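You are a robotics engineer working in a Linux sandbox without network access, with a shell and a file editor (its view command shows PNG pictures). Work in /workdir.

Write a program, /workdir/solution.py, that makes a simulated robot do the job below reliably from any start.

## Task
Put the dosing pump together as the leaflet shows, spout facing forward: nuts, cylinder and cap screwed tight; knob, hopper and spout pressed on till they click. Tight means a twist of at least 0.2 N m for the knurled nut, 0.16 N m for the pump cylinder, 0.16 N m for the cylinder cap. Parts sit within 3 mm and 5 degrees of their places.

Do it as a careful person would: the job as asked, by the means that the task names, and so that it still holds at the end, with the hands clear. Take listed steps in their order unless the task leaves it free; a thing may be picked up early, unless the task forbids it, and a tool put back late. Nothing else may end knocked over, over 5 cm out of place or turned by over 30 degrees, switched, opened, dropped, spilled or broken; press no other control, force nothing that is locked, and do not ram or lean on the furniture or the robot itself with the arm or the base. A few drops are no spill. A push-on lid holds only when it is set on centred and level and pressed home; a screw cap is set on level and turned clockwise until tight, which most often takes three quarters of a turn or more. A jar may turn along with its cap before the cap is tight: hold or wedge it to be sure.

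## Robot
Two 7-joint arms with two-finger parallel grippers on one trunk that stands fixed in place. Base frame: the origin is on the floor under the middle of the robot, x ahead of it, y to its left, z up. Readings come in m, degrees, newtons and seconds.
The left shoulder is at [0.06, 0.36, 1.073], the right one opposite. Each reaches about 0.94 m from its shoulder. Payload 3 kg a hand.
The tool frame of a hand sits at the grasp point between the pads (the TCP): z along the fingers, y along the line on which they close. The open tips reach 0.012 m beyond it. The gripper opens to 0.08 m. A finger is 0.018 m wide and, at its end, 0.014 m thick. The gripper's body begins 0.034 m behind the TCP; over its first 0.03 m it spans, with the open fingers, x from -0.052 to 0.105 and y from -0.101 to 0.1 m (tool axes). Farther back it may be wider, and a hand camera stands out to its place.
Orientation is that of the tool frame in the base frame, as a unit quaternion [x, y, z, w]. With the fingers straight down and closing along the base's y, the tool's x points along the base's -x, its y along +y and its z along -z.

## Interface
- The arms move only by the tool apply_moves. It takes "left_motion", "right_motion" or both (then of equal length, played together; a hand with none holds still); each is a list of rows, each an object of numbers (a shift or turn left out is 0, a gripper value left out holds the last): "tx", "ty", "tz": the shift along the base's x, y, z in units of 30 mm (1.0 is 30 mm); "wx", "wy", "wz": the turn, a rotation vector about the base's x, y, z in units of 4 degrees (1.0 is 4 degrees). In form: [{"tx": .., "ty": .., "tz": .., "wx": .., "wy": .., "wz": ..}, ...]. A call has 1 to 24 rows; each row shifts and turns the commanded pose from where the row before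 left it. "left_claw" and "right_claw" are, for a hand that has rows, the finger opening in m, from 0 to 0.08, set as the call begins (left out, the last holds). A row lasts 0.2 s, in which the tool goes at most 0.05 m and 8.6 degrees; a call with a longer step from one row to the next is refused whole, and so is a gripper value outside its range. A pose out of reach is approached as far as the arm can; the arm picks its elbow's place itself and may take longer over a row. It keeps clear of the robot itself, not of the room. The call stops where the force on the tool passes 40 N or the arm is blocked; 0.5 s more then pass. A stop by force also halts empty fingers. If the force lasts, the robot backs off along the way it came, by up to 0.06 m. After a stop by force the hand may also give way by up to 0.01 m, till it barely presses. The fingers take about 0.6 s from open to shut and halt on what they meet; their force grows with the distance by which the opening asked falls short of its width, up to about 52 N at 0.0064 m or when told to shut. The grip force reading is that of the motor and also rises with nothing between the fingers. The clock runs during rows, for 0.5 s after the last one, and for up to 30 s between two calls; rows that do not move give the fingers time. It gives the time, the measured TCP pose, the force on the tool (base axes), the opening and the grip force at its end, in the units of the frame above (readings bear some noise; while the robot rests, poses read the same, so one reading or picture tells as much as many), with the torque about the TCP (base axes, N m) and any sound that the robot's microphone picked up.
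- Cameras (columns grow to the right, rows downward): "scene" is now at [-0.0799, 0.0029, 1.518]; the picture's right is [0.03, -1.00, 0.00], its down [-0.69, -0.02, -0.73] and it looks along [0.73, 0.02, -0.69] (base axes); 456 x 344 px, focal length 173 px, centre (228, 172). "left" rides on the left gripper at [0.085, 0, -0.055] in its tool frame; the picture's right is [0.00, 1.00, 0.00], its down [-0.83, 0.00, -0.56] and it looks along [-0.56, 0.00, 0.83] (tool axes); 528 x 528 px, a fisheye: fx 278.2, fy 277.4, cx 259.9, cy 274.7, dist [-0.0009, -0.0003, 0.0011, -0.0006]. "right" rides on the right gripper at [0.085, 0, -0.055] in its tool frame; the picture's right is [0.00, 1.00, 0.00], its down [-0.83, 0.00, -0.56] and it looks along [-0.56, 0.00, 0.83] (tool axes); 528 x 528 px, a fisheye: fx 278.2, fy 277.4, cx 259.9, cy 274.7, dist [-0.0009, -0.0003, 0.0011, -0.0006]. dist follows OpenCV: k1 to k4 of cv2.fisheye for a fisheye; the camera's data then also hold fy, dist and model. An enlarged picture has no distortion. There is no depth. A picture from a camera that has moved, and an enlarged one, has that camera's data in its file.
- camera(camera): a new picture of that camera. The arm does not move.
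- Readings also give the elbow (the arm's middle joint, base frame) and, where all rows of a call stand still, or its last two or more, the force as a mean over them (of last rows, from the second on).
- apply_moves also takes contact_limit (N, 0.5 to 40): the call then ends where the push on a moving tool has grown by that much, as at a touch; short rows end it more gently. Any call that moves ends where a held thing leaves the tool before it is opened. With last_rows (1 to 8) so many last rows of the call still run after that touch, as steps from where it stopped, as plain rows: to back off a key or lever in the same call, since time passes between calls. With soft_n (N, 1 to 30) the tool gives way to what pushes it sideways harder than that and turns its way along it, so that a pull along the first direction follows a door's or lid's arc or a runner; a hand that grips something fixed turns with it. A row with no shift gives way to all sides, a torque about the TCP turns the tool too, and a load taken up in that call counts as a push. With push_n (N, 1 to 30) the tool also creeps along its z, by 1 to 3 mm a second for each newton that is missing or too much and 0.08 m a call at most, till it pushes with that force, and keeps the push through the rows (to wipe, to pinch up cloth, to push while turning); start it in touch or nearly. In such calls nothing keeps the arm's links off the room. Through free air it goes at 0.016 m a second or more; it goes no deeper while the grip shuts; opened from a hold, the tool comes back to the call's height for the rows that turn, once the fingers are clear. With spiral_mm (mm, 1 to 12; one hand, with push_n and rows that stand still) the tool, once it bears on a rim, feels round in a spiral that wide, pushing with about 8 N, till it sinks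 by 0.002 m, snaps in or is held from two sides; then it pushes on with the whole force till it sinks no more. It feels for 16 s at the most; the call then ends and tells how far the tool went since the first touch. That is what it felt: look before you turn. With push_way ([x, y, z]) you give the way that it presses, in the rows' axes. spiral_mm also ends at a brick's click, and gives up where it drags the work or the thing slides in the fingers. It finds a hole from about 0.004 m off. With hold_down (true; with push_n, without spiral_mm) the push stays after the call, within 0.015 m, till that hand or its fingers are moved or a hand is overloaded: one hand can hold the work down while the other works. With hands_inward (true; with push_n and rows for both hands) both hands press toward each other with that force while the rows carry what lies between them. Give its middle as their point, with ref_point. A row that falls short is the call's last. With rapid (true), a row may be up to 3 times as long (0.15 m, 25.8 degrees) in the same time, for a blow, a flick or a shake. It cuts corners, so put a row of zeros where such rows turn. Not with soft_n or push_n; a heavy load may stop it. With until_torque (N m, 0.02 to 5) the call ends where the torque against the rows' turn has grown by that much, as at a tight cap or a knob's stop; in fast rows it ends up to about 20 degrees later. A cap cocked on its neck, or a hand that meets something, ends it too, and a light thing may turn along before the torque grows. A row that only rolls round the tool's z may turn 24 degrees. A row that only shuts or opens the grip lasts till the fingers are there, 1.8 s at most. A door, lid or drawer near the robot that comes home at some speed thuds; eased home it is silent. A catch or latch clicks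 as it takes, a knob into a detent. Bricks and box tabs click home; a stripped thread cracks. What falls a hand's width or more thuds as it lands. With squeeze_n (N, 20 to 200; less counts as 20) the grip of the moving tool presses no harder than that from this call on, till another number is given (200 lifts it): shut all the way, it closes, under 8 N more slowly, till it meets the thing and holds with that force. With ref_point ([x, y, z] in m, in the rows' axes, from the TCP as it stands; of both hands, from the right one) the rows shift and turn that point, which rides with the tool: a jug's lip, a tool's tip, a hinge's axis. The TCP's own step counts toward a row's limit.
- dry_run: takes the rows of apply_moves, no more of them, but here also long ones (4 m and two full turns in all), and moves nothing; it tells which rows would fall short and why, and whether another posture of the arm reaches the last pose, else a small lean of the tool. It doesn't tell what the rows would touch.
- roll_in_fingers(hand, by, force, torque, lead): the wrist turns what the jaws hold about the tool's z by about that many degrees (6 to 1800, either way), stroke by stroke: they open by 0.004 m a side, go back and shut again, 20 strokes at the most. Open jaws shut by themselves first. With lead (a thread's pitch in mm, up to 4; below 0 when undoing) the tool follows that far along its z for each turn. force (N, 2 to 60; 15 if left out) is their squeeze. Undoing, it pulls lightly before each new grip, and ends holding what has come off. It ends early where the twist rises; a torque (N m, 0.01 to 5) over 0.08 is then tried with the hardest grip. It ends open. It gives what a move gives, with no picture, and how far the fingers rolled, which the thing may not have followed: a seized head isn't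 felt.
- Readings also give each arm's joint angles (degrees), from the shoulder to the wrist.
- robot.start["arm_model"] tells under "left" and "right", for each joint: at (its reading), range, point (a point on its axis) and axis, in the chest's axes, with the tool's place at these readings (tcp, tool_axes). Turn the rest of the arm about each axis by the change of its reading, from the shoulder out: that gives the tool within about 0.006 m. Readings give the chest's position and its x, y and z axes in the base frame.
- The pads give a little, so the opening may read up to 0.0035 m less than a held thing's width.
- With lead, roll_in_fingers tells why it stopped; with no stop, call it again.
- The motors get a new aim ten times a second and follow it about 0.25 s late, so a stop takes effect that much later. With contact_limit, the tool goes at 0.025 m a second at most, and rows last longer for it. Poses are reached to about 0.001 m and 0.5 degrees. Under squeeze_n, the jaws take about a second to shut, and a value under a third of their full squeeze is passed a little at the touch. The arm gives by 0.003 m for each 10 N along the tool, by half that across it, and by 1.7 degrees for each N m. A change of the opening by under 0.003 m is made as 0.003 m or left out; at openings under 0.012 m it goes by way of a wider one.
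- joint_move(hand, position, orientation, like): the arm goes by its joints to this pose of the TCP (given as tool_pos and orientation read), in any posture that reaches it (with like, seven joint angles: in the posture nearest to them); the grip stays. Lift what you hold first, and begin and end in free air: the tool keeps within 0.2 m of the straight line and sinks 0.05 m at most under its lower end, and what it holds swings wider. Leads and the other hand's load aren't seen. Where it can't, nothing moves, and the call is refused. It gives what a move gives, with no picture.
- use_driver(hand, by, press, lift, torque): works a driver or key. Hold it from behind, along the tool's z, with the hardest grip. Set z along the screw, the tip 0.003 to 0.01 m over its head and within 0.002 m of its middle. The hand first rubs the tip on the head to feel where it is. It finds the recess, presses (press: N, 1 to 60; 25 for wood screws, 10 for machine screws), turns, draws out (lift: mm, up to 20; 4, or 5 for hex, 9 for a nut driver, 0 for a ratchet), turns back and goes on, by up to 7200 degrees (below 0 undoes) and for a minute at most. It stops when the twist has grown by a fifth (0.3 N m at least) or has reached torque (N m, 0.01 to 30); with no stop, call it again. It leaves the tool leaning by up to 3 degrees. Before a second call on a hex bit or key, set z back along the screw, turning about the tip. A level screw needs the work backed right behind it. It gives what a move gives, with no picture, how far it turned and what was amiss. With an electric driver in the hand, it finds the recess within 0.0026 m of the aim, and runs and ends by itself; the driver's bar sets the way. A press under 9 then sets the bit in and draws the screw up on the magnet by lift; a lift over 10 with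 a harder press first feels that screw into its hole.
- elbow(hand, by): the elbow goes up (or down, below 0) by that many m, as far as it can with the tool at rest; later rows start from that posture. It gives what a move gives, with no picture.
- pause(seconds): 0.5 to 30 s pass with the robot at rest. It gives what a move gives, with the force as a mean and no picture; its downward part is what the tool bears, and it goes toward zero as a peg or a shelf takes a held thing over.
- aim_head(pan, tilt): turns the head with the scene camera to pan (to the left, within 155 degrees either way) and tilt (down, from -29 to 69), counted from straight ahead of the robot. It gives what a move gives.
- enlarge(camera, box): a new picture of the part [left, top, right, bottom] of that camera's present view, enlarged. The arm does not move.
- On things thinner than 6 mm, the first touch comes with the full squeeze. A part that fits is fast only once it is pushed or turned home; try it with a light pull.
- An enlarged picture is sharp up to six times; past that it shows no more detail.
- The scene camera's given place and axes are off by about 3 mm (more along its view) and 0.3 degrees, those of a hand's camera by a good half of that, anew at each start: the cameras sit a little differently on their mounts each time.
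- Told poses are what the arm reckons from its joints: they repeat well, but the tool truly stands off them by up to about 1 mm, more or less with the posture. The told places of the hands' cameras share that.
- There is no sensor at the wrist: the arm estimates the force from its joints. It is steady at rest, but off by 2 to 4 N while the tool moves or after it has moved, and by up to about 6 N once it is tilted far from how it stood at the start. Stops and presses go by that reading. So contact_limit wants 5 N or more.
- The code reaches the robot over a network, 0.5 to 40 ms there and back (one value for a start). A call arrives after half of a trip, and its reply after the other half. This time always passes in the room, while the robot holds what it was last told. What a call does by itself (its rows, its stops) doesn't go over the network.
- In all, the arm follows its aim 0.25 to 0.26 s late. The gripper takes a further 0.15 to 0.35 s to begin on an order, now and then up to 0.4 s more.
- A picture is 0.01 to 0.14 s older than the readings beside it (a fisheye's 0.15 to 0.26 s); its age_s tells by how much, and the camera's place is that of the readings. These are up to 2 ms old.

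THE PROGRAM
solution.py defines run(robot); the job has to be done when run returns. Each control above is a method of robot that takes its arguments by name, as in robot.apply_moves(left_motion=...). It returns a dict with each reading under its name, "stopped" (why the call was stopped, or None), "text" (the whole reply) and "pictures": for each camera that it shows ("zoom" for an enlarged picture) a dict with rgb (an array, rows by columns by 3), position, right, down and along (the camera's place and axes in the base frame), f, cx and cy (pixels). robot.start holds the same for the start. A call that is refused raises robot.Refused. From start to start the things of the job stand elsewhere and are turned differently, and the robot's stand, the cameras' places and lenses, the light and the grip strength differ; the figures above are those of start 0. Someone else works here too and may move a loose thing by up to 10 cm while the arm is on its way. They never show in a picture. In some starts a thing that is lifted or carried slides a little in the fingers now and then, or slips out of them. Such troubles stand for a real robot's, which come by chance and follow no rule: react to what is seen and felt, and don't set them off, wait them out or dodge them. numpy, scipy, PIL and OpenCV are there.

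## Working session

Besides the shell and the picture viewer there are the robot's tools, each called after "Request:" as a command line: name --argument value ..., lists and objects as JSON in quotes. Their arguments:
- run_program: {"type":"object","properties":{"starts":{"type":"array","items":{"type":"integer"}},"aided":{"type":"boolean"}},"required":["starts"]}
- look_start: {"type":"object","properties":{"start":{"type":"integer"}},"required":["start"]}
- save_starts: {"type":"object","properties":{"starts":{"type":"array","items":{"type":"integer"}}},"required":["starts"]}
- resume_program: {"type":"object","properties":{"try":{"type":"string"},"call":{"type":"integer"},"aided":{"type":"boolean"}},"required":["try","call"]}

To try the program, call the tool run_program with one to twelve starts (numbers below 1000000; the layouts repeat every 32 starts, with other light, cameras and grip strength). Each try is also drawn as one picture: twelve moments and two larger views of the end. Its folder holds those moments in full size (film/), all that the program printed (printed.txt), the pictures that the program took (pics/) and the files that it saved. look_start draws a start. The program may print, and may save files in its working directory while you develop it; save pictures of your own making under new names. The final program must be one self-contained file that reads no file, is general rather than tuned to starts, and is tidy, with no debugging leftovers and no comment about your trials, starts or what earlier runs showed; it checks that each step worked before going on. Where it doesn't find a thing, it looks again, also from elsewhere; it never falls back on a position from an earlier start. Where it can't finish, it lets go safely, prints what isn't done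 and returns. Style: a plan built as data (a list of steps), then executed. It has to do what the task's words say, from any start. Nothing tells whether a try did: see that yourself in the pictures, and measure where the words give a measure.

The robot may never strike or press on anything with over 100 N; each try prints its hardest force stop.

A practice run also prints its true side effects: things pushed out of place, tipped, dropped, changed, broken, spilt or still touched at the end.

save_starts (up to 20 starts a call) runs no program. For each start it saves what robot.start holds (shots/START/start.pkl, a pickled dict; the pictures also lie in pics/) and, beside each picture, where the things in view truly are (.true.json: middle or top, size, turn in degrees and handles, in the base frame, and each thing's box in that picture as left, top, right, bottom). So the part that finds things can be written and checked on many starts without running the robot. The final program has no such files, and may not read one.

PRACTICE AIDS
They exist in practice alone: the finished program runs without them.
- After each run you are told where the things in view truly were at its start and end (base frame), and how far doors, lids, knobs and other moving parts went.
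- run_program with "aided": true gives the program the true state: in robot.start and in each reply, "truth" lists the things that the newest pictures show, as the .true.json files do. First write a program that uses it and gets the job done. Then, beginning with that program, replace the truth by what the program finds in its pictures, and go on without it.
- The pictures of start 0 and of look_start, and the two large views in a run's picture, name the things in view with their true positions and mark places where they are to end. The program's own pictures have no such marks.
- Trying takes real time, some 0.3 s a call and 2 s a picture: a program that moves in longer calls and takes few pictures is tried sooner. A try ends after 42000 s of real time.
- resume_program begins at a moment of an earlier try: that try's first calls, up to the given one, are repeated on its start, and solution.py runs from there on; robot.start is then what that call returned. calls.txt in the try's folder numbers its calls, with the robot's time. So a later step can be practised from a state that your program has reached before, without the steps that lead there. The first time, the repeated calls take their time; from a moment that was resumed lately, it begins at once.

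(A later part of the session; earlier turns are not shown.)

```bash
cd /workdir; sed -n 380,721p dev/p1_vision.py; cat dev/hook.py; cat tools/dev.sh tools/rep.py
```

```text
                    dots("orange", 9, (PORT, -44, 12))], 12 * MM, 79 * MM, 60 * MM, 240 * MM, 360),
    "block": plate(30, POCKETS, [stripes("white", 200, (-18, 18), 30)], 180),
    "gasket": plate(3, POCKETS, [stripes("scarlet", 200, (-18, 18), 3)], 180),
    "cover": plate(20, [(-PORT, 36), (-PORT, 18.2), (-PORT, 16.4), (0, 24.4), (PORT, 32), (PORT, 14.2), (PORT, 12.4)],
                   [stripes("grey", 200, (-21, 21), 20), dots("green", 14, (-PORT, 0, 20)),
                    dots("orange", 12, (PORT, 0, 20))], 360),
    "ball": Model([Ball(8)], [dots("grey", 3, (0, 0, 16)), dots("navy or teal or table", 11.5, (0, 0, 6))],
                  11 * MM, 16 * MM, 8 * MM),
    "seat": turned("blue", [(0, 0), (10.5, 0), (12, 1.5), (11.8, 23.8), (9.7, 24), (8.5, 22.8), (8.5, 6), (0, 6)],
                   [dots("blue", 10.5, (0, 0, 24))], 24),
    "nut": turned("brass", [(0, 8), (4.3, 8), (4.3, 0), (9, 0), (9, 5), (12.3, 5), (13.7, 6.5), (13.7, 16.5), (12.3, 18),
                            (4.3, 18), (4.3, 9), (0, 9)], [dots("brass or white", 9, (0, 0, 18))], 18),
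    "cylinder": turned("grey or slate", [(0, 0), (11.8, 0), (11.8, 10), (17, 10), (16.8, 75.8), (14.4, 76), (12.9, 74.5),
                                         (12.9, 14), (0, 14)],
                       [dots("black", 6, (0, 0, 76)), dots("grey", 15.5, (0, 0, 76))], 76,
                       *[Rim(34.2, (0, 0, z)) for z in range(25, 60, 8)]),
    "piston": turned("grey or slate", [(0, 0), (11.5, 0), (12.5, 1), (12.5, 16), (5, 16), (4.8, 91.8), (3.5, 92), (3.5, 99),
                                       (2.5, 100), (0, 100)], [dots("white", 9, (0, 0, 16))], 16),
    "cap": turned("black or slate", [(0, 13), (5.6, 13), (8, 11), (17.2, 11), (17.2, 0), (20.8, 0), (20.7, 15.9), (5.6, 16),
                                     (5.6, 13.5), (0, 13.5)],
                  [dots("black or slate", 13, (0, 0, 16)), dots("black", 2.5, (0, 0, 16))], 16),
    "knob": turned("red", [(0, 9), (4, 9), (4, 0), (13, 0), (13, 18), (9, 22), (0, 22)],
                   [dots("red", 6, (0, 0, 22)), dots("red", 13.2, (0, 0, 13))], 20),
    "hopper": turned("green", [(0, 0), (8, 0), (8, 10), (11, 10), (11, 34), (28, 60), (28, 92), (26, 92), (26, 61), (0, 35)],
                     [dots("green", 18, (0, 0, 92))], 92),
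    "spout": turned("orange", [(0, 0), (5, 0), (6, 1), (6, 10), (10, 10), (10, 42), (8, 44), (0, 44)],
                    [dots("orange", 5, (0, 0, 44)), dots("orange", 1, (0, 0, 44))], 43,
                    Lathe([(3.2, 10), (3.2, 39)], (0, 0, 34.4), turn("x", 90)),
                    Lathe([(0, 17), (3.2, 17), (3.2, 26)], (0, -46, 0)), nozzle=50),
}
# The ends of the pins that a nut, the cap and the knob go over; their origin is the tip.
PINS = {
    "stud": Placed(Lathe([(0, 0), (4, 0), (4, 11), (3, 12), (0, 12)]), frame(-12 * MM * UP)),
    "rod": Placed(Lathe([(0, 0), (4.8, 0), (4.8, 19.8), (3.5, 20), (3.5, 27), (2.5, 28), (0, 28)]), frame(-28 * MM * UP)),
}


def fingertips(width):
    """The outlines of the two pads as the hand's camera sees them, in the tool's frame."""
    outline = [((8.95, -5.4), (8.95, 9.6)), ((1, 9.6), (8.95, 9.6)), ((1, -5.4), (8.95, -5.4))]
    marks = [[(9, side * (width / 2 / MM + y), z) for y, z in ends] for side in (-1, 1) for ends in outline]
    pads = [("black", np.array([(9, side * (width / 2 / MM + y), z) for y in (3, 7) for z in (-3, 2, 7)]) * MM)
            for side in (-1, 1)]
    return Model([Lines(marks)], pads, 0.0, 0.0, 0.0)


# ---------------------------------------------------------------- finding and measuring

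SIGHT_STEPS = np.r_[1:12:1.0, 12:40:2.0, 40:150:4.0] * MM


@dataclass
class Sighting:
    pose: np.ndarray
    support: float   # share of the model's edges that the picture bears out
    colour: float    # how well its colours agree

    @property
    def score(self):
        return self.support * min(1.0, self.colour / 0.75)


def best(sightings):
    return max(sightings, key=lambda seen: seen.score, default=Sighting(np.eye(4), 0.0, 0.0))


def in_sight(picture, model, pose, points, hidden):
    """Which of the model's points the picture shows, with neither the model nor anything else before them."""
    shown = picture.shows(picture.project(moved(pose, points)))
    sight = moved(inverse(pose), picture.eye) - points[shown]
    sight /= np.linalg.norm(sight, axis=1, keepdims=True)
    rays = points[shown, None] + sight[:, None] * SIGHT_STEPS[None, :, None]
    blocked = model.contains(rays)
    if hidden is not None:
        blocked |= hidden(moved(pose, rays))
    shown[shown] = ~blocked.any(1)
    return shown


def outline(picture, model, pose, hidden):
    """The points of the model's edges that the picture shows, and the way each edge runs there."""
    points, ways = model.edges(moved(inverse(pose), picture.eye))
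    shown = in_sight(picture, model, pose, points, hidden)
    return points[shown], ways[shown]


def edges_in(picture, pose, points, ways):
    """The pixels of edge points, the edges' normals there and the pixels per m."""
    pixels = picture.project(moved(pose, points))
    runs = picture.project(moved(pose, points + 0.1 * MM * ways)) - pixels
    normals = runs[:, ::-1] * [1, -1] / (np.linalg.norm(runs, axis=1, keepdims=True) + 1e-9)
    return pixels, normals, picture.focal[0] / np.linalg.norm(moved(pose, points) - picture.eye, axis=1)


def contrast_across(picture, pixels, normals, offsets):
    """How fast the colour changes across each edge point, at each offset (pixels) from it."""
    line = pixels[:, None] + normals[:, None] * offsets[None, :, None]
    aside = (normals[:, ::-1] * [1, -1])[:, None]
    colours = sum(picture.sample(line + step * aside) for step in (-1.2, 0, 1.2)) / 3
    return np.linalg.norm(np.gradient(colours, offsets, axis=1), axis=-1)


def best_shift(picture, pixels, normals, reach):
    """The shift of the whole outline (pixels) that lays it on the most contrast."""
    step = max(1.0, reach / 14)
    steps = np.arange(-np.ceil(reach / step), np.ceil(reach / step) + 1) * step
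    shifts = np.stack(np.meshgrid(steps, steps), -1).reshape(-1, 2)
    lines = pixels[None] + shifts[:, None]
    gap = normals * max(1.0, 0.7 * step)
    contrast = np.linalg.norm(picture.sample(lines + gap) - picture.sample(lines - gap), axis=-1)
    return shifts[np.argmax((contrast / (contrast + 0.15)).mean(1))]


def match_edges(picture, pose, points, ways, reach, slide):
    """For each edge point of a model, the nearest clear edge in the picture."""
    pixels, normals, scale = edges_in(picture, pose, points, ways)
    if slide:
        pixels = pixels + best_shift(picture, pixels, normals, slide * np.median(scale))
    window = max(2.0, reach * np.median(scale))
    offsets = np.arange(-np.ceil(window) - 1, np.ceil(window) + 1.1, 0.5)
    contrast = contrast_across(picture, pixels, normals, offsets)
    left, middle, right = contrast[:, :-2], contrast[:, 1:-1], contrast[:, 2:]
    peaks = np.where((middle >= left) & (middle > right), middle, 0)
    best = np.argmax(peaks * np.exp(-(offsets[1:-1] / window) ** 2), 1)
    left, middle, right, peak = (a[np.arange(len(best)), best] for a in (left, middle, right, peaks))
    found = offsets[best + 1] + 0.25 * (right - left) / np.maximum(2 * middle - left - right, 1e-6) * (peak > 0)
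    weight = np.clip((peak - 0.015) / 0.05, 0, 1)
    return pixels + normals * found[:, None], normals, scale, weight


def colour_agreement(picture, model, pose, hidden):
    marks = []
    for colour, points in model.paint:
        points = points[in_sight(picture, model, pose, points, hidden)]
        if len(points) >= 3:
            marks.append(likeness(picture.sample(picture.project(moved(pose, points))[None]), colour).mean())
    return float(np.mean(marks) + np.min(marks)) / 2 if marks else 0.0


def standing(model):
    """How far a part that stands level may be from its guess: shifts (m) and turns (degrees)."""
    return np.array([10 * MM, 10 * MM, (0.3 if model.length else 0.03) * MM, 0.02, 0.02, 5 if model.period else 1e-3])


def fit(picture, model, guess, spread=None, slide=3 * MM, hidden=None, axes=None):
    """Moves the guess till the model's edges lie on the picture's.

    spread tells how far it may be off, along and about its own axes or those given."""
    spread = standing(model) if spread is None else np.asarray(spread, float)
    axes = guess if axes is None else axes
    values, offset = np.zeros(6), inverse(axes) @ guess

    def posed(trial):
        return axes @ twist(trial * spread) @ offset

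    for index, reach in enumerate(np.array([1.5, 1.5, 1.0, 0.6, 0.4]) * MM):
        pose = posed(values)
        if index < 2:
            points, ways = outline(picture, model, pose, hidden)
            if len(points) < 12:
                return Sighting(guess, 0.0, 0.0)
        pixels, normals, scale, weight = match_edges(picture, pose, points, ways, reach, slide if index == 0 else 0)
        grain = np.maximum(0.3 * MM, 0.6 / scale)

        def misses(trial):
            return ((picture.project(moved(posed(trial), points)) - pixels) * normals).sum(1) / scale

        miss, trust = misses(values), weight
        slopes = np.stack([misses(values + step) - miss for step in 1e-3 * np.eye(6)], 1) / 1e-3
        for _ in range(4):
            weighted = slopes.T * trust / grain ** 2
            values = values - np.linalg.solve(weighted @ slopes + np.eye(6), weighted @ miss + values)
            miss = misses(values)
            trust = weight / (1 + (miss / np.maximum(0.4 * reach, 0.6 * grain)) ** 2) ** 2
    pose = posed(values)
    support = float((weight * np.exp(-0.5 * (miss / grain) ** 2)).mean())
    return Sighting(pose, support, colour_agreement(picture, model, pose, hidden))


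def face_stencil(model, pose):
    """The edges of an upright model's face (points and ways) and its painted points, as a plan view shows them."""
    points, ways = model.edges(UP * 10)
    level = (np.abs(points[:, 2] - model.face) < 3.5 * MM) & (np.abs(ways[:, 2]) < 0.1)
    return moved(pose, points[level]), ways[level] @ pose[:3, :3].T, [moved(pose, marks) for _, marks in model.paint]


def cast_stencil(picture, height, model, pose):
    """The same for a model in any pose: what the camera sees of it, cast on the plan at this height."""
    def cast(points):
        rays = moved(pose, points) - picture.eye
        return picture.eye + rays * (height - picture.eye[2]) / rays[:, 2:]

    points, ways = outline(picture, model, pose, None)
    marks = [cast(marks[in_sight(picture, model, pose, marks, None)]) for _, marks in model.paint]
    return cast(points), cast(points + 0.1 * MM * ways) - cast(points), marks


def guesses(picture, model, area, height, poses, stencil, count, blur=0.0):
    """The likeliest places within area (x and y ranges) for poses at its middle, by their stencils in a plan view."""
    cell = 2.5 * MM if model.length else 1.0 * MM
    middle, stencils = np.mean(area, 1), [stencil(model, pose) for pose in poses]
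    half = int(max(np.abs(np.vstack([spots, *marks])[:, :2] - middle).max(initial=0) for spots, _, marks in stencils) / cell) + 4
    xs, ys = (np.arange(low - half * cell, high + (half + 1) * cell, cell) for low, high in area)
    plan, shown = picture.plan(xs, ys, height)
    plan = cv2.GaussianBlur(plan, (0, 0), 0.7)
    gx, gy = np.gradient(plan, axis=(0, 1))
    xx, yy, xy = (gx * gx).sum(-1), (gy * gy).sum(-1), (gx * gy).sum(-1)
    fields = [(xx - yy) / (xx + yy + 0.003), 2 * xy / (xx + yy + 0.003)]
    fields += [likeness(plan, colour) for colour, _ in model.paint]
    fields = [cv2.GaussianBlur(np.float32(f * shown), (0, 0), blur / cell + 0.01) for f in fields]

    def matched(values, spots, weights):
        kernel = np.zeros((2 * half + 1, 2 * half + 1), np.float32)
        np.add.at(kernel, tuple((np.round((spots[:, :2] - middle) / cell).astype(int) + half).T), weights / max(len(spots), 1))
        return cv2.filter2D(values, -1, kernel)[half:-half, half:-half]

    scores = []
    for spots, ways, marks in stencils:
        double = 2 * np.arctan2(ways[:, 1], ways[:, 0]) + np.pi
        edges = matched(fields[0], spots, np.cos(double)) + matched(fields[1], spots, np.sin(double))
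        colours = [matched(field, points, 1.0) for field, points in zip(fields[2:], marks)]
        scores.append(np.maximum(edges, 0) * (0.05 + np.mean(colours, 0) + np.min(colours, 0)) / 2)
    merit, which = np.max(scores, 0), np.argmax(scores, 0)
    found = []
    for _ in range(count):
        i, j = np.unravel_index(np.argmax(merit), merit.shape)
        if merit[i, j] < 0.03:
            break
        found.append(frame((xs[i + half] - middle[0], ys[j + half] - middle[1], 0)) @ poses[which[i, j]])
        cv2.circle(merit, (int(j), int(i)), int(min(model.breadth, 25 * MM) / cell), 0, -1)
    return found


def upright_guesses(picture, model, area, foot, yaws, count):
    poses = [upright((*np.mean(area, 1), foot), yaw) for yaw in yaws]
    return guesses(picture, model, area, foot + model.face, poses, face_stencil, count)


def aim_nozzle(picture, model, seen, hidden, within=180):
    """The sighting, turned about its axis by so many degrees at most till its nozzle lies on the most contrast."""
    def merit(pose):
        points, ways = outline(picture, model, pose, hidden)
        nozzle = points[:, 1] < -model.breadth - 2 * MM
        if not nozzle.any():
            return 0.0
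        pixels, normals, scale = edges_in(picture, pose, points[nozzle], ways[nozzle])
        contrast = contrast_across(picture, pixels, normals, np.arange(-1.0, 1.1) * max(1.5, 0.4 * MM * scale.mean())).max(1)
        return (contrast / (contrast + 0.02) - 0.4).sum()

    if not model.nozzle or seen.support < 0.15:
        return seen
    pose = max((seen.pose @ upright((0, 0, 0), yaw) for yaw in np.arange(-within, within, 1.5 + within / 120)), key=merit)
    return fit(picture, model, pose, (MM, MM, 0.03 * MM, 0.02, 0.02, 1), 0, hidden)


def detect(picture, model, area, floor, yaws=None, count=3, hidden=None):
    """The sightings of a model that stands upright within area, on the height floor(place)."""
    if yaws is None or not model.length:
        yaws = np.arange(0, model.period if model.length else 1, 4.0)
    found = []
    for guess in upright_guesses(picture, model, area, floor(np.mean(area, 1)), yaws, count):
        guess[2, 3] = floor(place_of(guess))
        found.append(aim_nozzle(picture, model, fit(picture, model, guess, hidden=hidden), hidden))
    return found


def middle_of(model, pose):
    return moved(pose, UP * model.height / 2)


def lowest(model, pose):
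    """The height of the model's lowest point."""
    if model.length:
        return model.box(pose, 0)[:, 2].min()
    if not model.coat:
        return pose[2, 3]
    radii, heights = model.shapes[0].profile.T
    return pose[2, 3] + (heights * pose[2, 2] - radii * np.hypot(*pose[2, :2])).min()


def resting(model, place, rotation):
    """The pose in which the model, so turned, rests on a floor with its middle over this place."""
    pose = frame(rotation=rotation)
    return frame(place - np.r_[middle_of(model, pose)[:2], lowest(model, pose)], rotation)


def fit_fallen(picture, model, pose, floor, hidden):
    """Fits a part that may lean or rest on something, by trying it higher, sloped and turned."""
    def gap(pose):
        return (lowest(model, pose) - floor(middle_of(model, pose))) / MM

    def merit(seen):
        return seen.score - 0.01 * np.sqrt(max(gap(seen.pose) - 1, 0)) - 0.02 * max(-gap(seen.pose) - 1, 0)

    def lifted(pose, rise):
        sight = picture.eye - middle_of(model, pose)
        return frame(rise * MM * sight / sight[2]) @ pose

    def tried(start, rise=0, angles=(0, 0, 0)):
        start = lifted(start, rise)
        axes = upright(middle_of(model, start), yaw_of(start[:, 0 if model.length else 2:]))
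        start = axes @ twist((0, 0, 0, *angles)) @ inverse(axes) @ start
        return fit(picture, model, start, (8 * MM, 8 * MM, 1.5 * MM, 6, 6, 6), 4 * MM, hidden, axes)

    step = min(14, 0.9 / max(model.length, model.height))
    changes = [(0,), (10,), (-6,)] + [(0, side * axis * (16, step, step)) for axis in np.eye(3) for side in (-1, 1)]
    seen = tried(pose)
    for _ in range(4 if seen.score > 0.13 else 0):
        better = max((tried(seen.pose, *change) for change in changes), key=merit)
        if merit(better) < merit(seen) + 0.01:
            break
        seen = better
    return Sighting(lifted(seen.pose, max(0, -gap(seen.pose))), seen.support + merit(seen) - seen.score, seen.colour)


def detect_stray(picture, model, area, floor, hidden):
    """The sightings of a model within area that may stand, lean, lie or be upside down."""
    found = [replace(seen, support=seen.support + 0.08) for seen in detect(picture, model, area, floor, hidden=hidden)]
    if best(found).score > 0.8 or not (model.length or model.coat):
        return found
    place = np.r_[np.mean(area, 1), floor(np.mean(area, 1))]
    poses = [pose for rise in (0, 0.02 if model.length else 0.01) for pose in
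             upright_guesses(picture, model, area, place[2] + rise, np.arange(0, model.length and model.period or 1, 4), 2)]
    if model.nozzle:
        poses = [seen.pose for seen in found]
    found += [fit_fallen(picture, model, pose, floor, hidden) for pose in poses]
    if model.coat:
        model, height = replace(model, paint=[(model.coat, model.shapes[0].skin())]), place[2] + model.breadth
        for tilt in (90, 180) if model.squat else (65, 90):
            yaws = np.arange(0, 360, 360 if tilt == 180 else 15 if model.squat else 7.5)
            poses = [resting(model, place, turn("ZYZ", (yaw, tilt, roll)))
                     for yaw in yaws for roll in ((9, 171) if model.nozzle else (0,))]
            poses = guesses(picture, model, area, height, poses, partial(cast_stencil, picture, height), 2, model.height / 80)
            found += [fit_fallen(picture, model, pose, floor, hidden) for pose in poses]
    return found


def turned_like(model, pose, other):
    """Of the turns about its axis in which the model looks as in this pose, the nearest to another pose."""
    change = inverse(pose) @ other
    angle = np.degrees(np.arctan2(change[1, 0] - change[0, 1], change[0, 0] + change[1, 1]))
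    return pose @ upright((0, 0, 0), model.period * round(angle / model.period) if model.period else angle)


# ================================================================ development hook (not part of the final program)
import os, pickle, time as _time
np.set_printoptions(precision=4, suppress=True, linewidth=200)
_LOG = open("log.txt", "w", buffering=1)
_G = dict(n=0, t=0.0, truth=None, pic=0, bench=None, fits=[], picture=None, depth=0)
print_ = print
def log(*a):
    _log_fits(); print_(f"[{_G['n']:4d} {_G['t']:6.1f}]", *a, file=_LOG)
def _mm(v, d=1): return np.round(np.asarray(v, float) / MM, d).tolist()

class Spy:
    def __init__(self, robot): self._r = robot; self.start = robot.start; self.Refused = robot.Refused
    def __getattr__(self, name):
        f = getattr(self._r, name)
        def call(**kw):
            _G['n'] += 1
            try: reply = f(**kw)
            except self.Refused as e:
                log('REFUSED', name, e); raise
            if 'truth' in reply and name in ('camera', 'enlarge'): _G['truth'] = reply['truth']
            if name in ('camera', 'enlarge'):
                _G['data'] = reply['pictures']['zoom' if name == 'enlarge' else kw['camera']]
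                return reply
            t0, _G['t'] = _G['t'], reply.get('t', _G['t'])
            side = kw.get('hand') or ('left' if 'left_motion' in kw else 'right')
            rows = kw.get(side + '_motion', [])
            opts = {k.replace(side + '_', ''): (round(v, 4) if isinstance(v, float) else v) for k, v in kw.items() if not k.endswith('_motion') and k != 'hand'}
            pose = frame(reply[side + '_tool_pos'], Rotation.from_quat(reply[side + '_orientation']).as_matrix())
            extra = [l[:260] for l in reply['text'].split('\n') if l.strip() and not l.startswith(('t:', 'left_', 'right_', 'left joints', 'right joints', 'chest', 'head'))]
            log(f"  {side[0].upper()} {name[:5]} r{len(rows)} dt{_G['t'] - t0:.1f}", opts or '', _mm(pose[:3, 3]), f"y{heading(pose):.0f} l{lean_of(pose):.0f} q7 {reply[side + '_joint angles'][6]:.0f} ez{reply[side + '_elbow'][2]:.2f}",
                'F', reply[side + '_force'], f"T{reply[side + '_wrist_torque'][2]:.2f}", f"w{reply[side + '_width'] / MM:.1f}", *extra)
            return reply
        return call

def _state(b):
    P = lambda p: (p.kind, p.pose.copy(), p.fast, p.stray, p.snags)
    return dict(stand=b.stand, loose=[P(p) for p in b.loose], fitted=[P(p) for p in b.fitted], last_seen=dict(b.last_seen), trays=dict(b.trays), front=b.front, back=b.back, misses=[P(p) for p in b.misses], terraces=list(b.terraces), stand_moved=b.stand_moved,
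                busy=b.busy and b.busy.side,
                hands=[dict({k: v for k, v in h.__dict__.items() if k not in ('robot', 'bench', 'lens', 'load')}, lens=dict(h.lens.__dict__, rgb=np.zeros((528, 528, 0))),
                            load=h.load and (P(h.load.part), h.load.grip, h.load.goal)) for h in b.hands])
def _restore(robot, s):
    b = Bench.__new__(Bench); hs = []
    for d in s['hands']:
        h = Hand.__new__(Hand); h.__dict__.update(d); h.robot, h.bench = robot, b
        h.lens = Picture.__new__(Picture); h.lens.__dict__.update(d['lens'])
        h.load = d['load'] and Load(Part(*d['load'][0]), *d['load'][1:]); hs.append(h)
    b.hands = b.left, b.right = tuple(hs)
    b.busy = s['busy'] and getattr(b, s['busy'])
    b.stand, b.last_seen, b.trays, b.front = s['stand'], s['last_seen'], s['trays'], s['front']
    b.back = s.get('back', 0.95)
    b.misses, b.stand_moved, b.terraces = [Part(*p) for p in s.get('misses', []) if len(p) > 2], s.get('stand_moved', False), s.get('terraces', [])
    b.loose, b.fitted = [Part(*p) for p in s['loose']], [Part(*p) for p in s['fitted']]
    return b

def _flush():
    _log_fits()
    p = _G['picture']
    if p is None: return
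    im = np.clip(p.rgb * 175, 0, 255).astype(np.uint8)[:, :, ::-1].copy()
    raw = im.copy()
    for model, seen, hidden, points in _G['fits']:
        for q in p.project(points): cv2.circle(im, tuple(np.round(q).astype(int).tolist()), 1, (255, 0, 255) if seen.support > .3 else (0, 200, 255), -1)
    cv2.imwrite(f"v/{_G['pic']:03d}.jpg", im, [1, 85])
    _G['picture'], _G['fits'] = None, []

def _watch(name):
    old = getattr(Hand, name)
    def new(self, *a):
        _flush()
        p = old(self, *a)
        _G['pic'] += 1; _G['picture'] = p
        d = dict(_G['data']); d['rgb'] = cv2.imencode('.png', np.asarray(d['rgb']), [16, 1])[1]
        pickle.dump(dict(data=d, pose=p.pose, side=self.side, state=_state(_G['bench']), truth=_G['truth'], n=_G['n']), open(f"v/{_G['pic']:03d}.pkl", 'wb'))
        log(f"picture {_G['pic']} {self.side} {name} f{p.focal[0]:.0f}")
        return p
    setattr(Hand, name, new)
_watch('view'); _watch('closeup')

def _true(kind, near):
    ts = [t for t in _G['truth'] or [] if t['name'].split()[-1].rstrip('0123456789_') == kind or t['name'].split()[1:2] == [kind]]
    return min(ts, key=lambda t: apart(t['centre'], near)) if ts else None
def _against(kind, pose):
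    t = _true(kind, place_of(pose))
    if t is None: return ''
    m = MODELS[kind]
    c = moved(pose, (0, -0.0205 if kind == 'spout' else 0, m.height / 2))
    return f"| err {_mm(c[:2] - t['centre'][:2])} z {_mm(pose[2, 3] - t['foot_top_z'][0])} yaw {wrapped(yaw_of(pose) - t['yaw'], m.period) if m.period else 0:.1f} tilt {t.get('tilt')}"

_fit = fit
_BEST = {}
def _log_fits():
    for kind, (score, text, drawn) in _BEST.items():
        print_(f"[{_G['n']:4d} {_G['t']:6.1f}]", text, file=_LOG)
        if drawn[0] is _G['picture']:
            p, model, seen, hidden = drawn
            _G['fits'].append((model, seen, hidden, moved(seen.pose, outline(p, model, seen.pose, hidden)[0])))
    _BEST.clear()
def fit(picture, model, guess, spread=None, slide=3 * MM, hidden=None, axes=None):
    seen = _fit(picture, model, guess, spread, slide, hidden, axes)
    kind = next((k for k, m in MODELS.items() if m.shapes is model.shapes), None)
    if kind is None and model.shapes[0] is MODELS['stand']: kind = 'stand'
    score = seen.score if _G['depth'] else seen.support
    if (score > 0.2 or not _G['depth']) and score >= _BEST.get(kind, [0])[0]:
        _BEST[kind] = (score, f"    fit {kind} sup {seen.support:.2f} col {seen.colour:.2f} at {_mm(place_of(seen.pose))} yaw {yaw_of(seen.pose):.1f} tilt {tilt_of(seen.pose):.1f} shift {_mm(place_of(seen.pose) - place_of(guess))} "
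                       + (_against(kind, seen.pose) if kind and kind != 'tray' else ''), (picture, model, seen, hidden))
    return seen
def _deep(f):
    def g(*a, **k):
        _G['depth'] += 1
        try: return f(*a, **k)
        finally: _G['depth'] -= 1
    return g
detect, detect_stray, fit_fallen = _deep(detect), _deep(detect_stray), _deep(fit_fallen)
_best_move, _set_down, _choose = best_move, set_down, Mount.choose
def best_move(bench, part, posts):
    t = _time.process_time(); r = _best_move(bench, part, posts)
    log(f"plan move {part.kind} tilt {tilt_of(part.pose):.0f} at {_mm(middle_of(part.model, part.pose), 0)} cost {r[0]:.1f}",
        r[1] and f"{r[1].side} lean {lean_of(part.pose @ r[2]):.0f} heading {heading(part.pose @ r[2]):.0f} waist {r[2][2, 3] / MM:.0f}", f"cpu {_time.process_time() - t:.1f}")
    return r
def set_down(bench, hand):
    log('set down', hand.load.part.kind); _set_down(bench, hand); log('is down', _mm(place_of(bench.loose[0].pose), 0), f"tilt {tilt_of(bench.loose[0].pose):.0f}")
def _choose_logged(self, bench, part):
    r = _choose(self, bench, part); log(f"plan mount {part.kind} tilt {tilt_of(part.pose):.0f} cost {r[0]:.1f}"); return r
Mount.choose = _choose_logged

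_print = print
def print(*a, **k):
    if not str(a[0]).startswith(('Done', 'Not done')) or 'forward' in str(a[0]): _print(*[str(x)[:130] for x in a], **k)
    if 'file' not in k: log('>>>', *a)

_carry_out = carry_out
def carry_out(step, bench, refused):
    _G['bench'] = bench
    index = next(i for i, s in enumerate(_FULL) if s is step)
    pickle.dump(dict(_state(bench), step=index, n=_G['n']), open(f"s{index:02d}.pkl", 'wb'))
    log(f"=== step {index}: {step}   cpu {_time.process_time():.0f} wall {_time.time() - _G['t0']:.0f}")
    return _carry_out(step, bench, refused)

_FULL, _run, _Bench = list(PLAN), run, Bench
def run(robot):
    global Bench
    os.makedirs('v', exist_ok=True); _G['t0'] = _time.time()
    spy = Spy(robot)
    if RESUME:
        s = pickle.load(open(RESUME, 'rb')); _G['n'] = s['n']
        b = _restore(spy, s); Bench = lambda robot: b
        PLAN[:] = PLAN[s['step']:LAST]
    else:
        PLAN[:] = PLAN[:LAST]
    try: _run(spy)
    finally:
        _flush(); log(f"end cpu {_time.process_time():.0f} wall {_time.time() - _G['t0']:.0f}")
RESUME, LAST = None, None
#!/bin/bash
# dev.sh [last_step] [resume_pickle]
cd /workdir; cat dev/p1_vision.py dev/p2_arm.py dev/p3_job.py dev/hook.py > solution.py
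[ -n "$1" ] && echo "LAST = $1" >> solution.py
[ -n "$2" ] && echo "RESUME = '$2'" >> solution.py
python3 -c "import ast;ast.parse(open('/workdir/solution.py').read())"
# replay helpers: load a picture saved by the hook
exec(open('/workdir/tools/whole.py').read())
_h=open('/workdir/dev/hook.py').read()
exec(_h[_h.index('def _restore'):_h.index('def _flush')])
def shot(run,n):
    d=pickle.load(open(glob.glob(f'/workdir/runs/{run}/v/{n:03d}.pkl')[0] if isinstance(n,int) else n,'rb'))
    d['data']['rgb']=cv2.imdecode(d['data']['rgb'],1)
    b=_restore(None,d['state']); h=getattr(b,d['side'])
    return Picture(d['data'],d['pose'],h.white),b,h,d['truth']
```

```bash
cd /workdir; cat dev/x18.py; cat tools/lg.sh; W=200 tools/lg.sh 037_start17 17 17 60
```

```text
# practice experiment: the twist curve of the threads, and turning the spout after its click
def _tz(hand):
    r = hand.read(hand.robot.apply_moves(**{f"{hand.side}_motion": [{}] * 2}))
    return r[f"{hand.side}_wrist_torque"][2]
def _step(hand, degrees, count=1, **options):
    hand.aim = frame(place_of(hand.aim), turn("z", -degrees) @ hand.aim[:3, :3])
    r = hand.read(hand.robot.apply_moves(**{f"{hand.side}_motion": [{"wz": -degrees / count / 4}] * count}, **options))
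    if r['stopped']: hand.aim = hand.pose.copy()
    return r
def _screw(self, bench, part):
    limit = 1.3 if bench.trays['left'][1, 3] > 0.42 else 0.7
    opening = (GRIPS[part.kind].width + 10) * MM
    hand, pose = hand_over(bench, part, self.height, opening)
    hand.move(raised(pose, 25 * MM)); hand.settle(pose)
    back, left = hand.wrist - self.STROKE / 2, (2160 if part.kind == 'nut' else 720) - 90
    while left > 0:
        hand.spin(back, claw=opening); d = min(left, self.STROKE); back = -d; left -= d
        hand.spin(d, claw=0, squeeze_n=22, until_torque=0.45)
    hand.spin(hand.wrist - 90, claw=opening); out = [f'back {_tz(hand):.2f}']
    _step(hand, 6, 2); out.append(f'fwd {_tz(hand):.2f}')
    hand.move(claw=0, still=2, squeeze_n=200); out.append(f'shut {_tz(hand):.2f} w{hand.width / MM:.1f}')
    h0, base = heading(hand.pose), None
    r = _step(hand, 48, 24, until_torque=0.3); out.append(f'run {wrapped(h0 - heading(hand.pose)):.0f} {bool(r["stopped"])}')
    for k in range(45):
        r = _step(hand, 3); t = r[f"{hand.side}_wrist_torque"][2]; base = t if base is None else base
        out.append(f'{(h0 - heading(hand.pose)) % 360:.0f}:{t:.2f}' + (str(r.get('heard')) if r.get('heard') else ''))
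        if abs(t) > limit or 'crack' in str(r.get('heard')): break
    hand.move(claw=opening, still=2); out.append(f'open {_tz(hand):.2f}')
    log('CURVE', part.kind, hand.side, *out)
    hand.rise(40 * MM, claw=opening, still=2); hand.resume_aim()
Screw.do = _screw
_take = Mount.take
def _take_turned(self, bench):
    hand = _take(self, bench)
    if self.kind == 'spout': hand.load.goal = hand.load.goal @ upright((0, 0, 0), 8 if bench.stand[0, 0] > 0 else -8)
    return hand
Mount.take = _take_turned
_align = Align.do
def _align_true(self, bench):
    bench.fitted[-1].pose = frame(place_of(bench.fitted[-1].pose)); _align(self, bench)
Align.do = _align_true
#!/bin/bash
# lg.sh run first_step [last_step] [maxlines]
a=$2; b=$((${3:-$2}+1))
awk -v a="=== step $a:" -v b="=== step $b:" 'index($0,a){p=1} index($0,b){p=0} p' /workdir/runs/$1/log.txt | sed -E 's/ stops so far[^s]*st at [0-9]+ N//; s/stopped in row ([0-9]+) \([a-z]+ hand\): the force on the tool changed.*/STOP-contact r\1/; s/; the commanded pose is now.*//; s/\(the readings are from.*//; s/ apply / /; s/ ez[0-9.]+//; s/^\[ *([0-9]+) +([0-9]+)\.[0-9]\] +/\1 /; s/contact_limit/cl/; s/squeeze_n/sq/; s/[{}'"'"']//g; s/ col 0.00//; s/ tilt 0$//; s/, /,/g; s/ (left|right) (closeup|view) f[0-9]+//' | awk '/picture/{pic=$3; next} {if(pic!="" && /fit/){printf "p%s ",pic; pic=""} print}' | cut -c1-${W:-210} | head -${4:-200}
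514 === step 17: turning the spout to face forward   cpu 63 wall 1438
515 R r9 dt5.0 claw: 0.0395 [728.1,-6.9,885.0] y107 l20 q7 -85 F [0.5,-1.8,-0.1] T-0.01 w39.7
p107 516 fit stand sup 0.56 col 0.49 at [681.4,13.2,740.1] yaw -27.5 tilt 0.0 shift [0.1,0.2,0.1] | err [0.4,2.3] z 0.1 yaw -0.5
p108 518 fit spout sup 0.68 col 1.00 at [730.5,-11.8,796.8] yaw -19.4 tilt 0.2 shift [-0.0,-0.0,0.0] | err [-0.3,1.9] z -0.2 yaw 1.6
518 R r2 dt4.6 cl: 8 [727.1,-7.1,845.9] y115 l20 q7 -93 F [0.4,-1.9,-1.0] T-0.04 w39.7
519 R r2 dt1.8 sq: 40,claw: 0.0 [727.9,-6.9,846.4] y116 l20 q7 -93 F [3.7,-0.8,-1.3] T0.04 w18.6
520 R r2 dt0.9  [728.4,-5.4,846.5] y107 l20 q7 -86 F [4.3,2.4,-1.5] T0.28 w18.6
521 R r1 dt1.4 claw: 0.0286 [728.4,-5.4,846.5] y107 l20 q7 -86 F [0.1,-1.9,-1.4] T0.04 w28.6
522 R r10 dt2.6 claw: 0.0395 [728.0,-6.5,889.6] y108 l20 q7 -85 F [-2.1,-1.6,7.7] T0.13 w39.7
p109 523 fit stand sup 0.56 col 0.48 at [681.0,12.9,740.4] yaw -27.6 tilt 0.0 shift [-0.4,-0.4,0.4] | err [0.0,1.9] z 0.4 yaw 0.4
p110 525 fit spout sup 0.69 col 1.00 at [730.3,-12.2,797.0] yaw -19.5 tilt 0.3 shift [0.0,-0.0,0.0] | err [-0.5,1.5] z -0.0 yaw 1.5
525 R r2 dt3.6 cl: 8 [728.4,-6.9,888.4] y108 l20 q7 -85 F [0.2,-2.4,-0.5] T0.01 w39.4 STOP-contact r1
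526 R r2 dt2.2 sq: 40,claw: 0.0 [728.2,-6.7,888.7] y107 l20 q7 -85 F [0.6,-2.0,-0.2] T-0.10 w0.0
526 >>> Setback in turning the spout to face forward: the jaws shut to 0 mm instead of 18 mm
527 R r1 dt1.2 claw: 0.012 [728.2,-6.7,888.7] y107 l20 q7 -85 F [0.5,-2.0,-0.2] T-0.11 w11.9
528 R r3 dt2.1 cl: 20 [727.5,-6.5,919.4] y107 l20 q7 -84 F [0.2,-2.8,-0.9] T-0.18 w11.9
529 R r8 dt2.2 claw: 0.0395 [727.7,-7.0,889.8] y107 l20 q7 -84 F [-1.4,-1.0,7.2] T0.03 w40.2
p111 530 fit stand sup 0.56 col 0.50 at [681.2,12.9,740.1] yaw -27.7 tilt 0.0 shift [0.2,0.0,0.1] | err [0.2,1.9] z 0.1 yaw 0.3
p112 532 fit spout sup 0.71 col 1.00 at [730.4,-12.4,797.0] yaw -19.7 tilt 0.3 shift [0.0,-0.0,0.0] | err [-0.5,1.3] z -0.0 yaw 1.3
532 R r2 dt3.8 cl: 8 [727.7,-6.9,889.8] y108 l20 q7 -85 F [0.7,-0.5,1.0] T-0.04 w40.0 STOP-contact r1
533 R r2 dt2.2 sq: 40,claw: 0.0 [727.7,-7.5,889.3] y107 l20 q7 -84 F [0.8,-0.9,-0.4] T-0.07 w0.0
533 >>> Setback in turning the spout to face forward: the jaws shut to 0 mm instead of 18 mm
534 R r1 dt0.9 claw: 0.012 [727.7,-7.5,889.4] y107 l20 q7 -84 F [0.9,-0.9,-0.4] T-0.06 w11.9
535 R r3 dt2.1 cl: 20 [727.8,-7.6,918.6] y107 l19 q7 -83 F [0.4,-2.7,-0.1] T-0.20 w11.9
536 R r8 dt2.2 claw: 0.0395 [728.2,-8.1,885.0] y107 l20 q7 -84 F [0.5,-2.4,-0.9] T-0.02 w40.0
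p113 537 fit stand sup 0.56 col 0.45 at [681.5,12.9,739.8] yaw -27.6 tilt 0.0 shift [0.2,-0.0,-0.2] | err [0.5,1.9] z -0.2 yaw 0.4
p114 539 fit spout sup 0.69 col 0.99 at [730.6,-12.2,796.7] yaw -19.6 tilt 0.2 shift [0.0,-0.0,0.0] | err [-0.2,1.5] z -0.3 yaw 1.4
539 R r2 dt4.7 cl: 8 [728.1,-7.2,846.7] y116 l20 q7 -92 F [-0.5,-1.8,-0.8] T-0.10 w40.0
540 R r2 dt1.7 sq: 40,claw: 0.0 [728.3,-7.1,846.8] y116 l20 q7 -92 F [-0.3,-1.8,-0.9] T-0.13 w18.6
541 R r2 dt1.0  [728.5,-5.8,846.7] y108 l20 q7 -86 F [1.3,1.0,-1.0] T0.20 w18.6
542 R r1 dt0.9 claw: 0.0286 [728.7,-7.3,847.0] y108 l20 q7 -86 F [0.6,-1.9,-1.0] T0.03 w28.6
543 R r10 dt2.6 claw: 0.0395 [729.0,-6.9,885.9] y108 l20 q7 -85 F [0.2,-1.9,-0.6] T-0.02 w39.4
p115 544 fit stand sup 0.56 col 0.52 at [681.3,12.8,740.1] yaw -27.7 tilt 0.0 shift [-0.1,-0.1,0.1] | err [0.3,1.8] z 0.1 yaw 0.3
p116 546 fit spout sup 0.70 col 1.00 at [730.4,-12.3,796.7] yaw -19.7 tilt 0.3 shift [-0.0,-0.0,0.0] | err [-0.4,1.5] z -0.3 yaw 1.3
546 R r2 dt4.8 cl: 8 [727.4,-6.9,846.3] y116 l20 q7 -92 F [0.8,-1.9,-1.4] T0.13 w39.4
547 R r2 dt2.2 sq: 40,claw: 0.0 [727.9,-6.9,846.3] y116 l20 q7 -92 F [1.9,0.8,-1.9] T0.00 w18.6
548 R r2 dt0.9  [728.3,-5.3,846.4] y108 l20 q7 -86 F [0.0,1.7,-1.6] T0.29 w18.1
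549 R r1 dt1.2 claw: 0.0281 [728.4,-7.6,846.6] y108 l20 q7 -85 F [-0.3,-2.2,-1.3] T-0.19 w28.1
550 R r10 dt2.6 claw: 0.0395 [728.8,-7.2,885.5] y108 l20 q7 -84 F [-0.7,-3.0,-0.8] T-0.07 w39.2
p117 551 fit stand sup 0.55 col 0.49 at [681.5,12.6,739.8] yaw -27.6 tilt 0.0 shift [0.1,-0.2,-0.2] | err [0.5,1.6] z -0.2 yaw 0.4
p118 553 fit spout sup 0.69 col 1.00 at [730.3,-12.3,796.5] yaw -19.7 tilt 0.2 shift [0.0,-0.0,0.0] | err [-0.6,1.5] z -0.5 yaw 1.3
553 R r2 dt4.7 cl: 8 [727.9,-7.0,847.1] y116 l20 q7 -92 F [-0.5,-2.1,0.2] T-0.22 w39.2
554 R r2 dt2.0 sq: 40,claw: 0.0 [728.2,-7.0,847.0] y115 l20 q7 -92 F [-0.4,-2.0,0.2] T-0.23 w18.6
555 R r2 dt0.9  [728.4,-5.8,847.1] y108 l20 q7 -86 F [0.4,1.5,-1.3] T0.20 w18.6
556 R r1 dt1.2 claw: 0.0286 [728.4,-7.8,846.8] y108 l20 q7 -86 F [-0.1,-1.3,-1.2] T-0.19 w28.6
557 R r10 dt2.6 claw: 0.0395 [728.4,-7.1,885.3] y108 l20 q7 -85 F [0.3,-2.7,-0.5] T-0.05 w39.4
p119 558 fit stand sup 0.54 col 0.47 at [681.2,12.7,740.3] yaw -27.6 tilt 0.0 shift [-0.2,0.2,0.3] | err [0.2,1.7] z 0.3 yaw 0.4
p120 560 fit spout sup 0.68 col 1.00 at [730.3,-12.1,796.5] yaw -19.6 tilt 0.2 shift [-0.0,-0.0,0.0] | err [-0.5,1.6] z -0.5 yaw 1.4
560 R r2 dt4.6 cl: 8 [727.9,-7.1,846.8] y115 l20 q7 -92 F [0.6,-1.7,0.2] T0.04 w39.4
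561 R r2 dt1.8 sq: 40,claw: 0.0 [728.1,-7.2,846.9] y115 l20 q7 -92 F [0.9,-1.5,0.1] T0.00 w18.6
562 R r2 dt0.9  [728.4,-5.6,846.8] y108 l20 q7 -86 F [2.0,1.7,-0.1] T0.17 w18.6
563 R r1 dt1.2 claw: 0.0286 [728.7,-7.8,846.9] y108 l20 q7 -85 F [1.0,-1.9,0.2] T-0.09 w28.6
563 >>> Setback in turning the spout to face forward: the spout doesnt face forward
564 R r1 dt1.1 claw: 0.0406 [728.7,-7.8,846.9] y108 l20 q7 -85 F [1.0,-1.9,0.2] T-0.09 w40.5
565 R r3 dt2.2 cl: 20 [728.5,-8.0,877.0] y108 l20 q7 -85 F [1.0,-1.7,-2.0] T-0.08 w40.5
566 R r10 dt2.6 claw: 0.0395 [728.7,-7.1,885.6] y108 l20 q7 -84 F [0.8,-2.3,-1.2] T-0.10 w40.5
p121 567 fit stand sup 0.57 col 0.46 at [681.4,12.9,740.3] yaw -27.7 tilt 0.0 shift [0.1,0.1,0.3] | err [0.4,1.9] z 0.3 yaw 0.3
p122 569 fit spout sup 0.69 col 1.00 at [730.4,-12.2,796.7] yaw -19.7 tilt 0.2 shift [-0.0,-0.0,0.0] | err [-0.4,1.5] z -0.3 yaw 1.3
569 R r2 dt4.5 cl: 8 [728.1,-7.2,846.4] y115 l20 q7 -92 F [1.0,-2.5,-0.4] T0.22 w40.5
570 R r2 dt1.7 sq: 40,claw: 0.0 [728.1,-7.2,846.4] y115 l20 q7 -92 F [1.0,-2.4,-0.4] T0.17 w18.6
```

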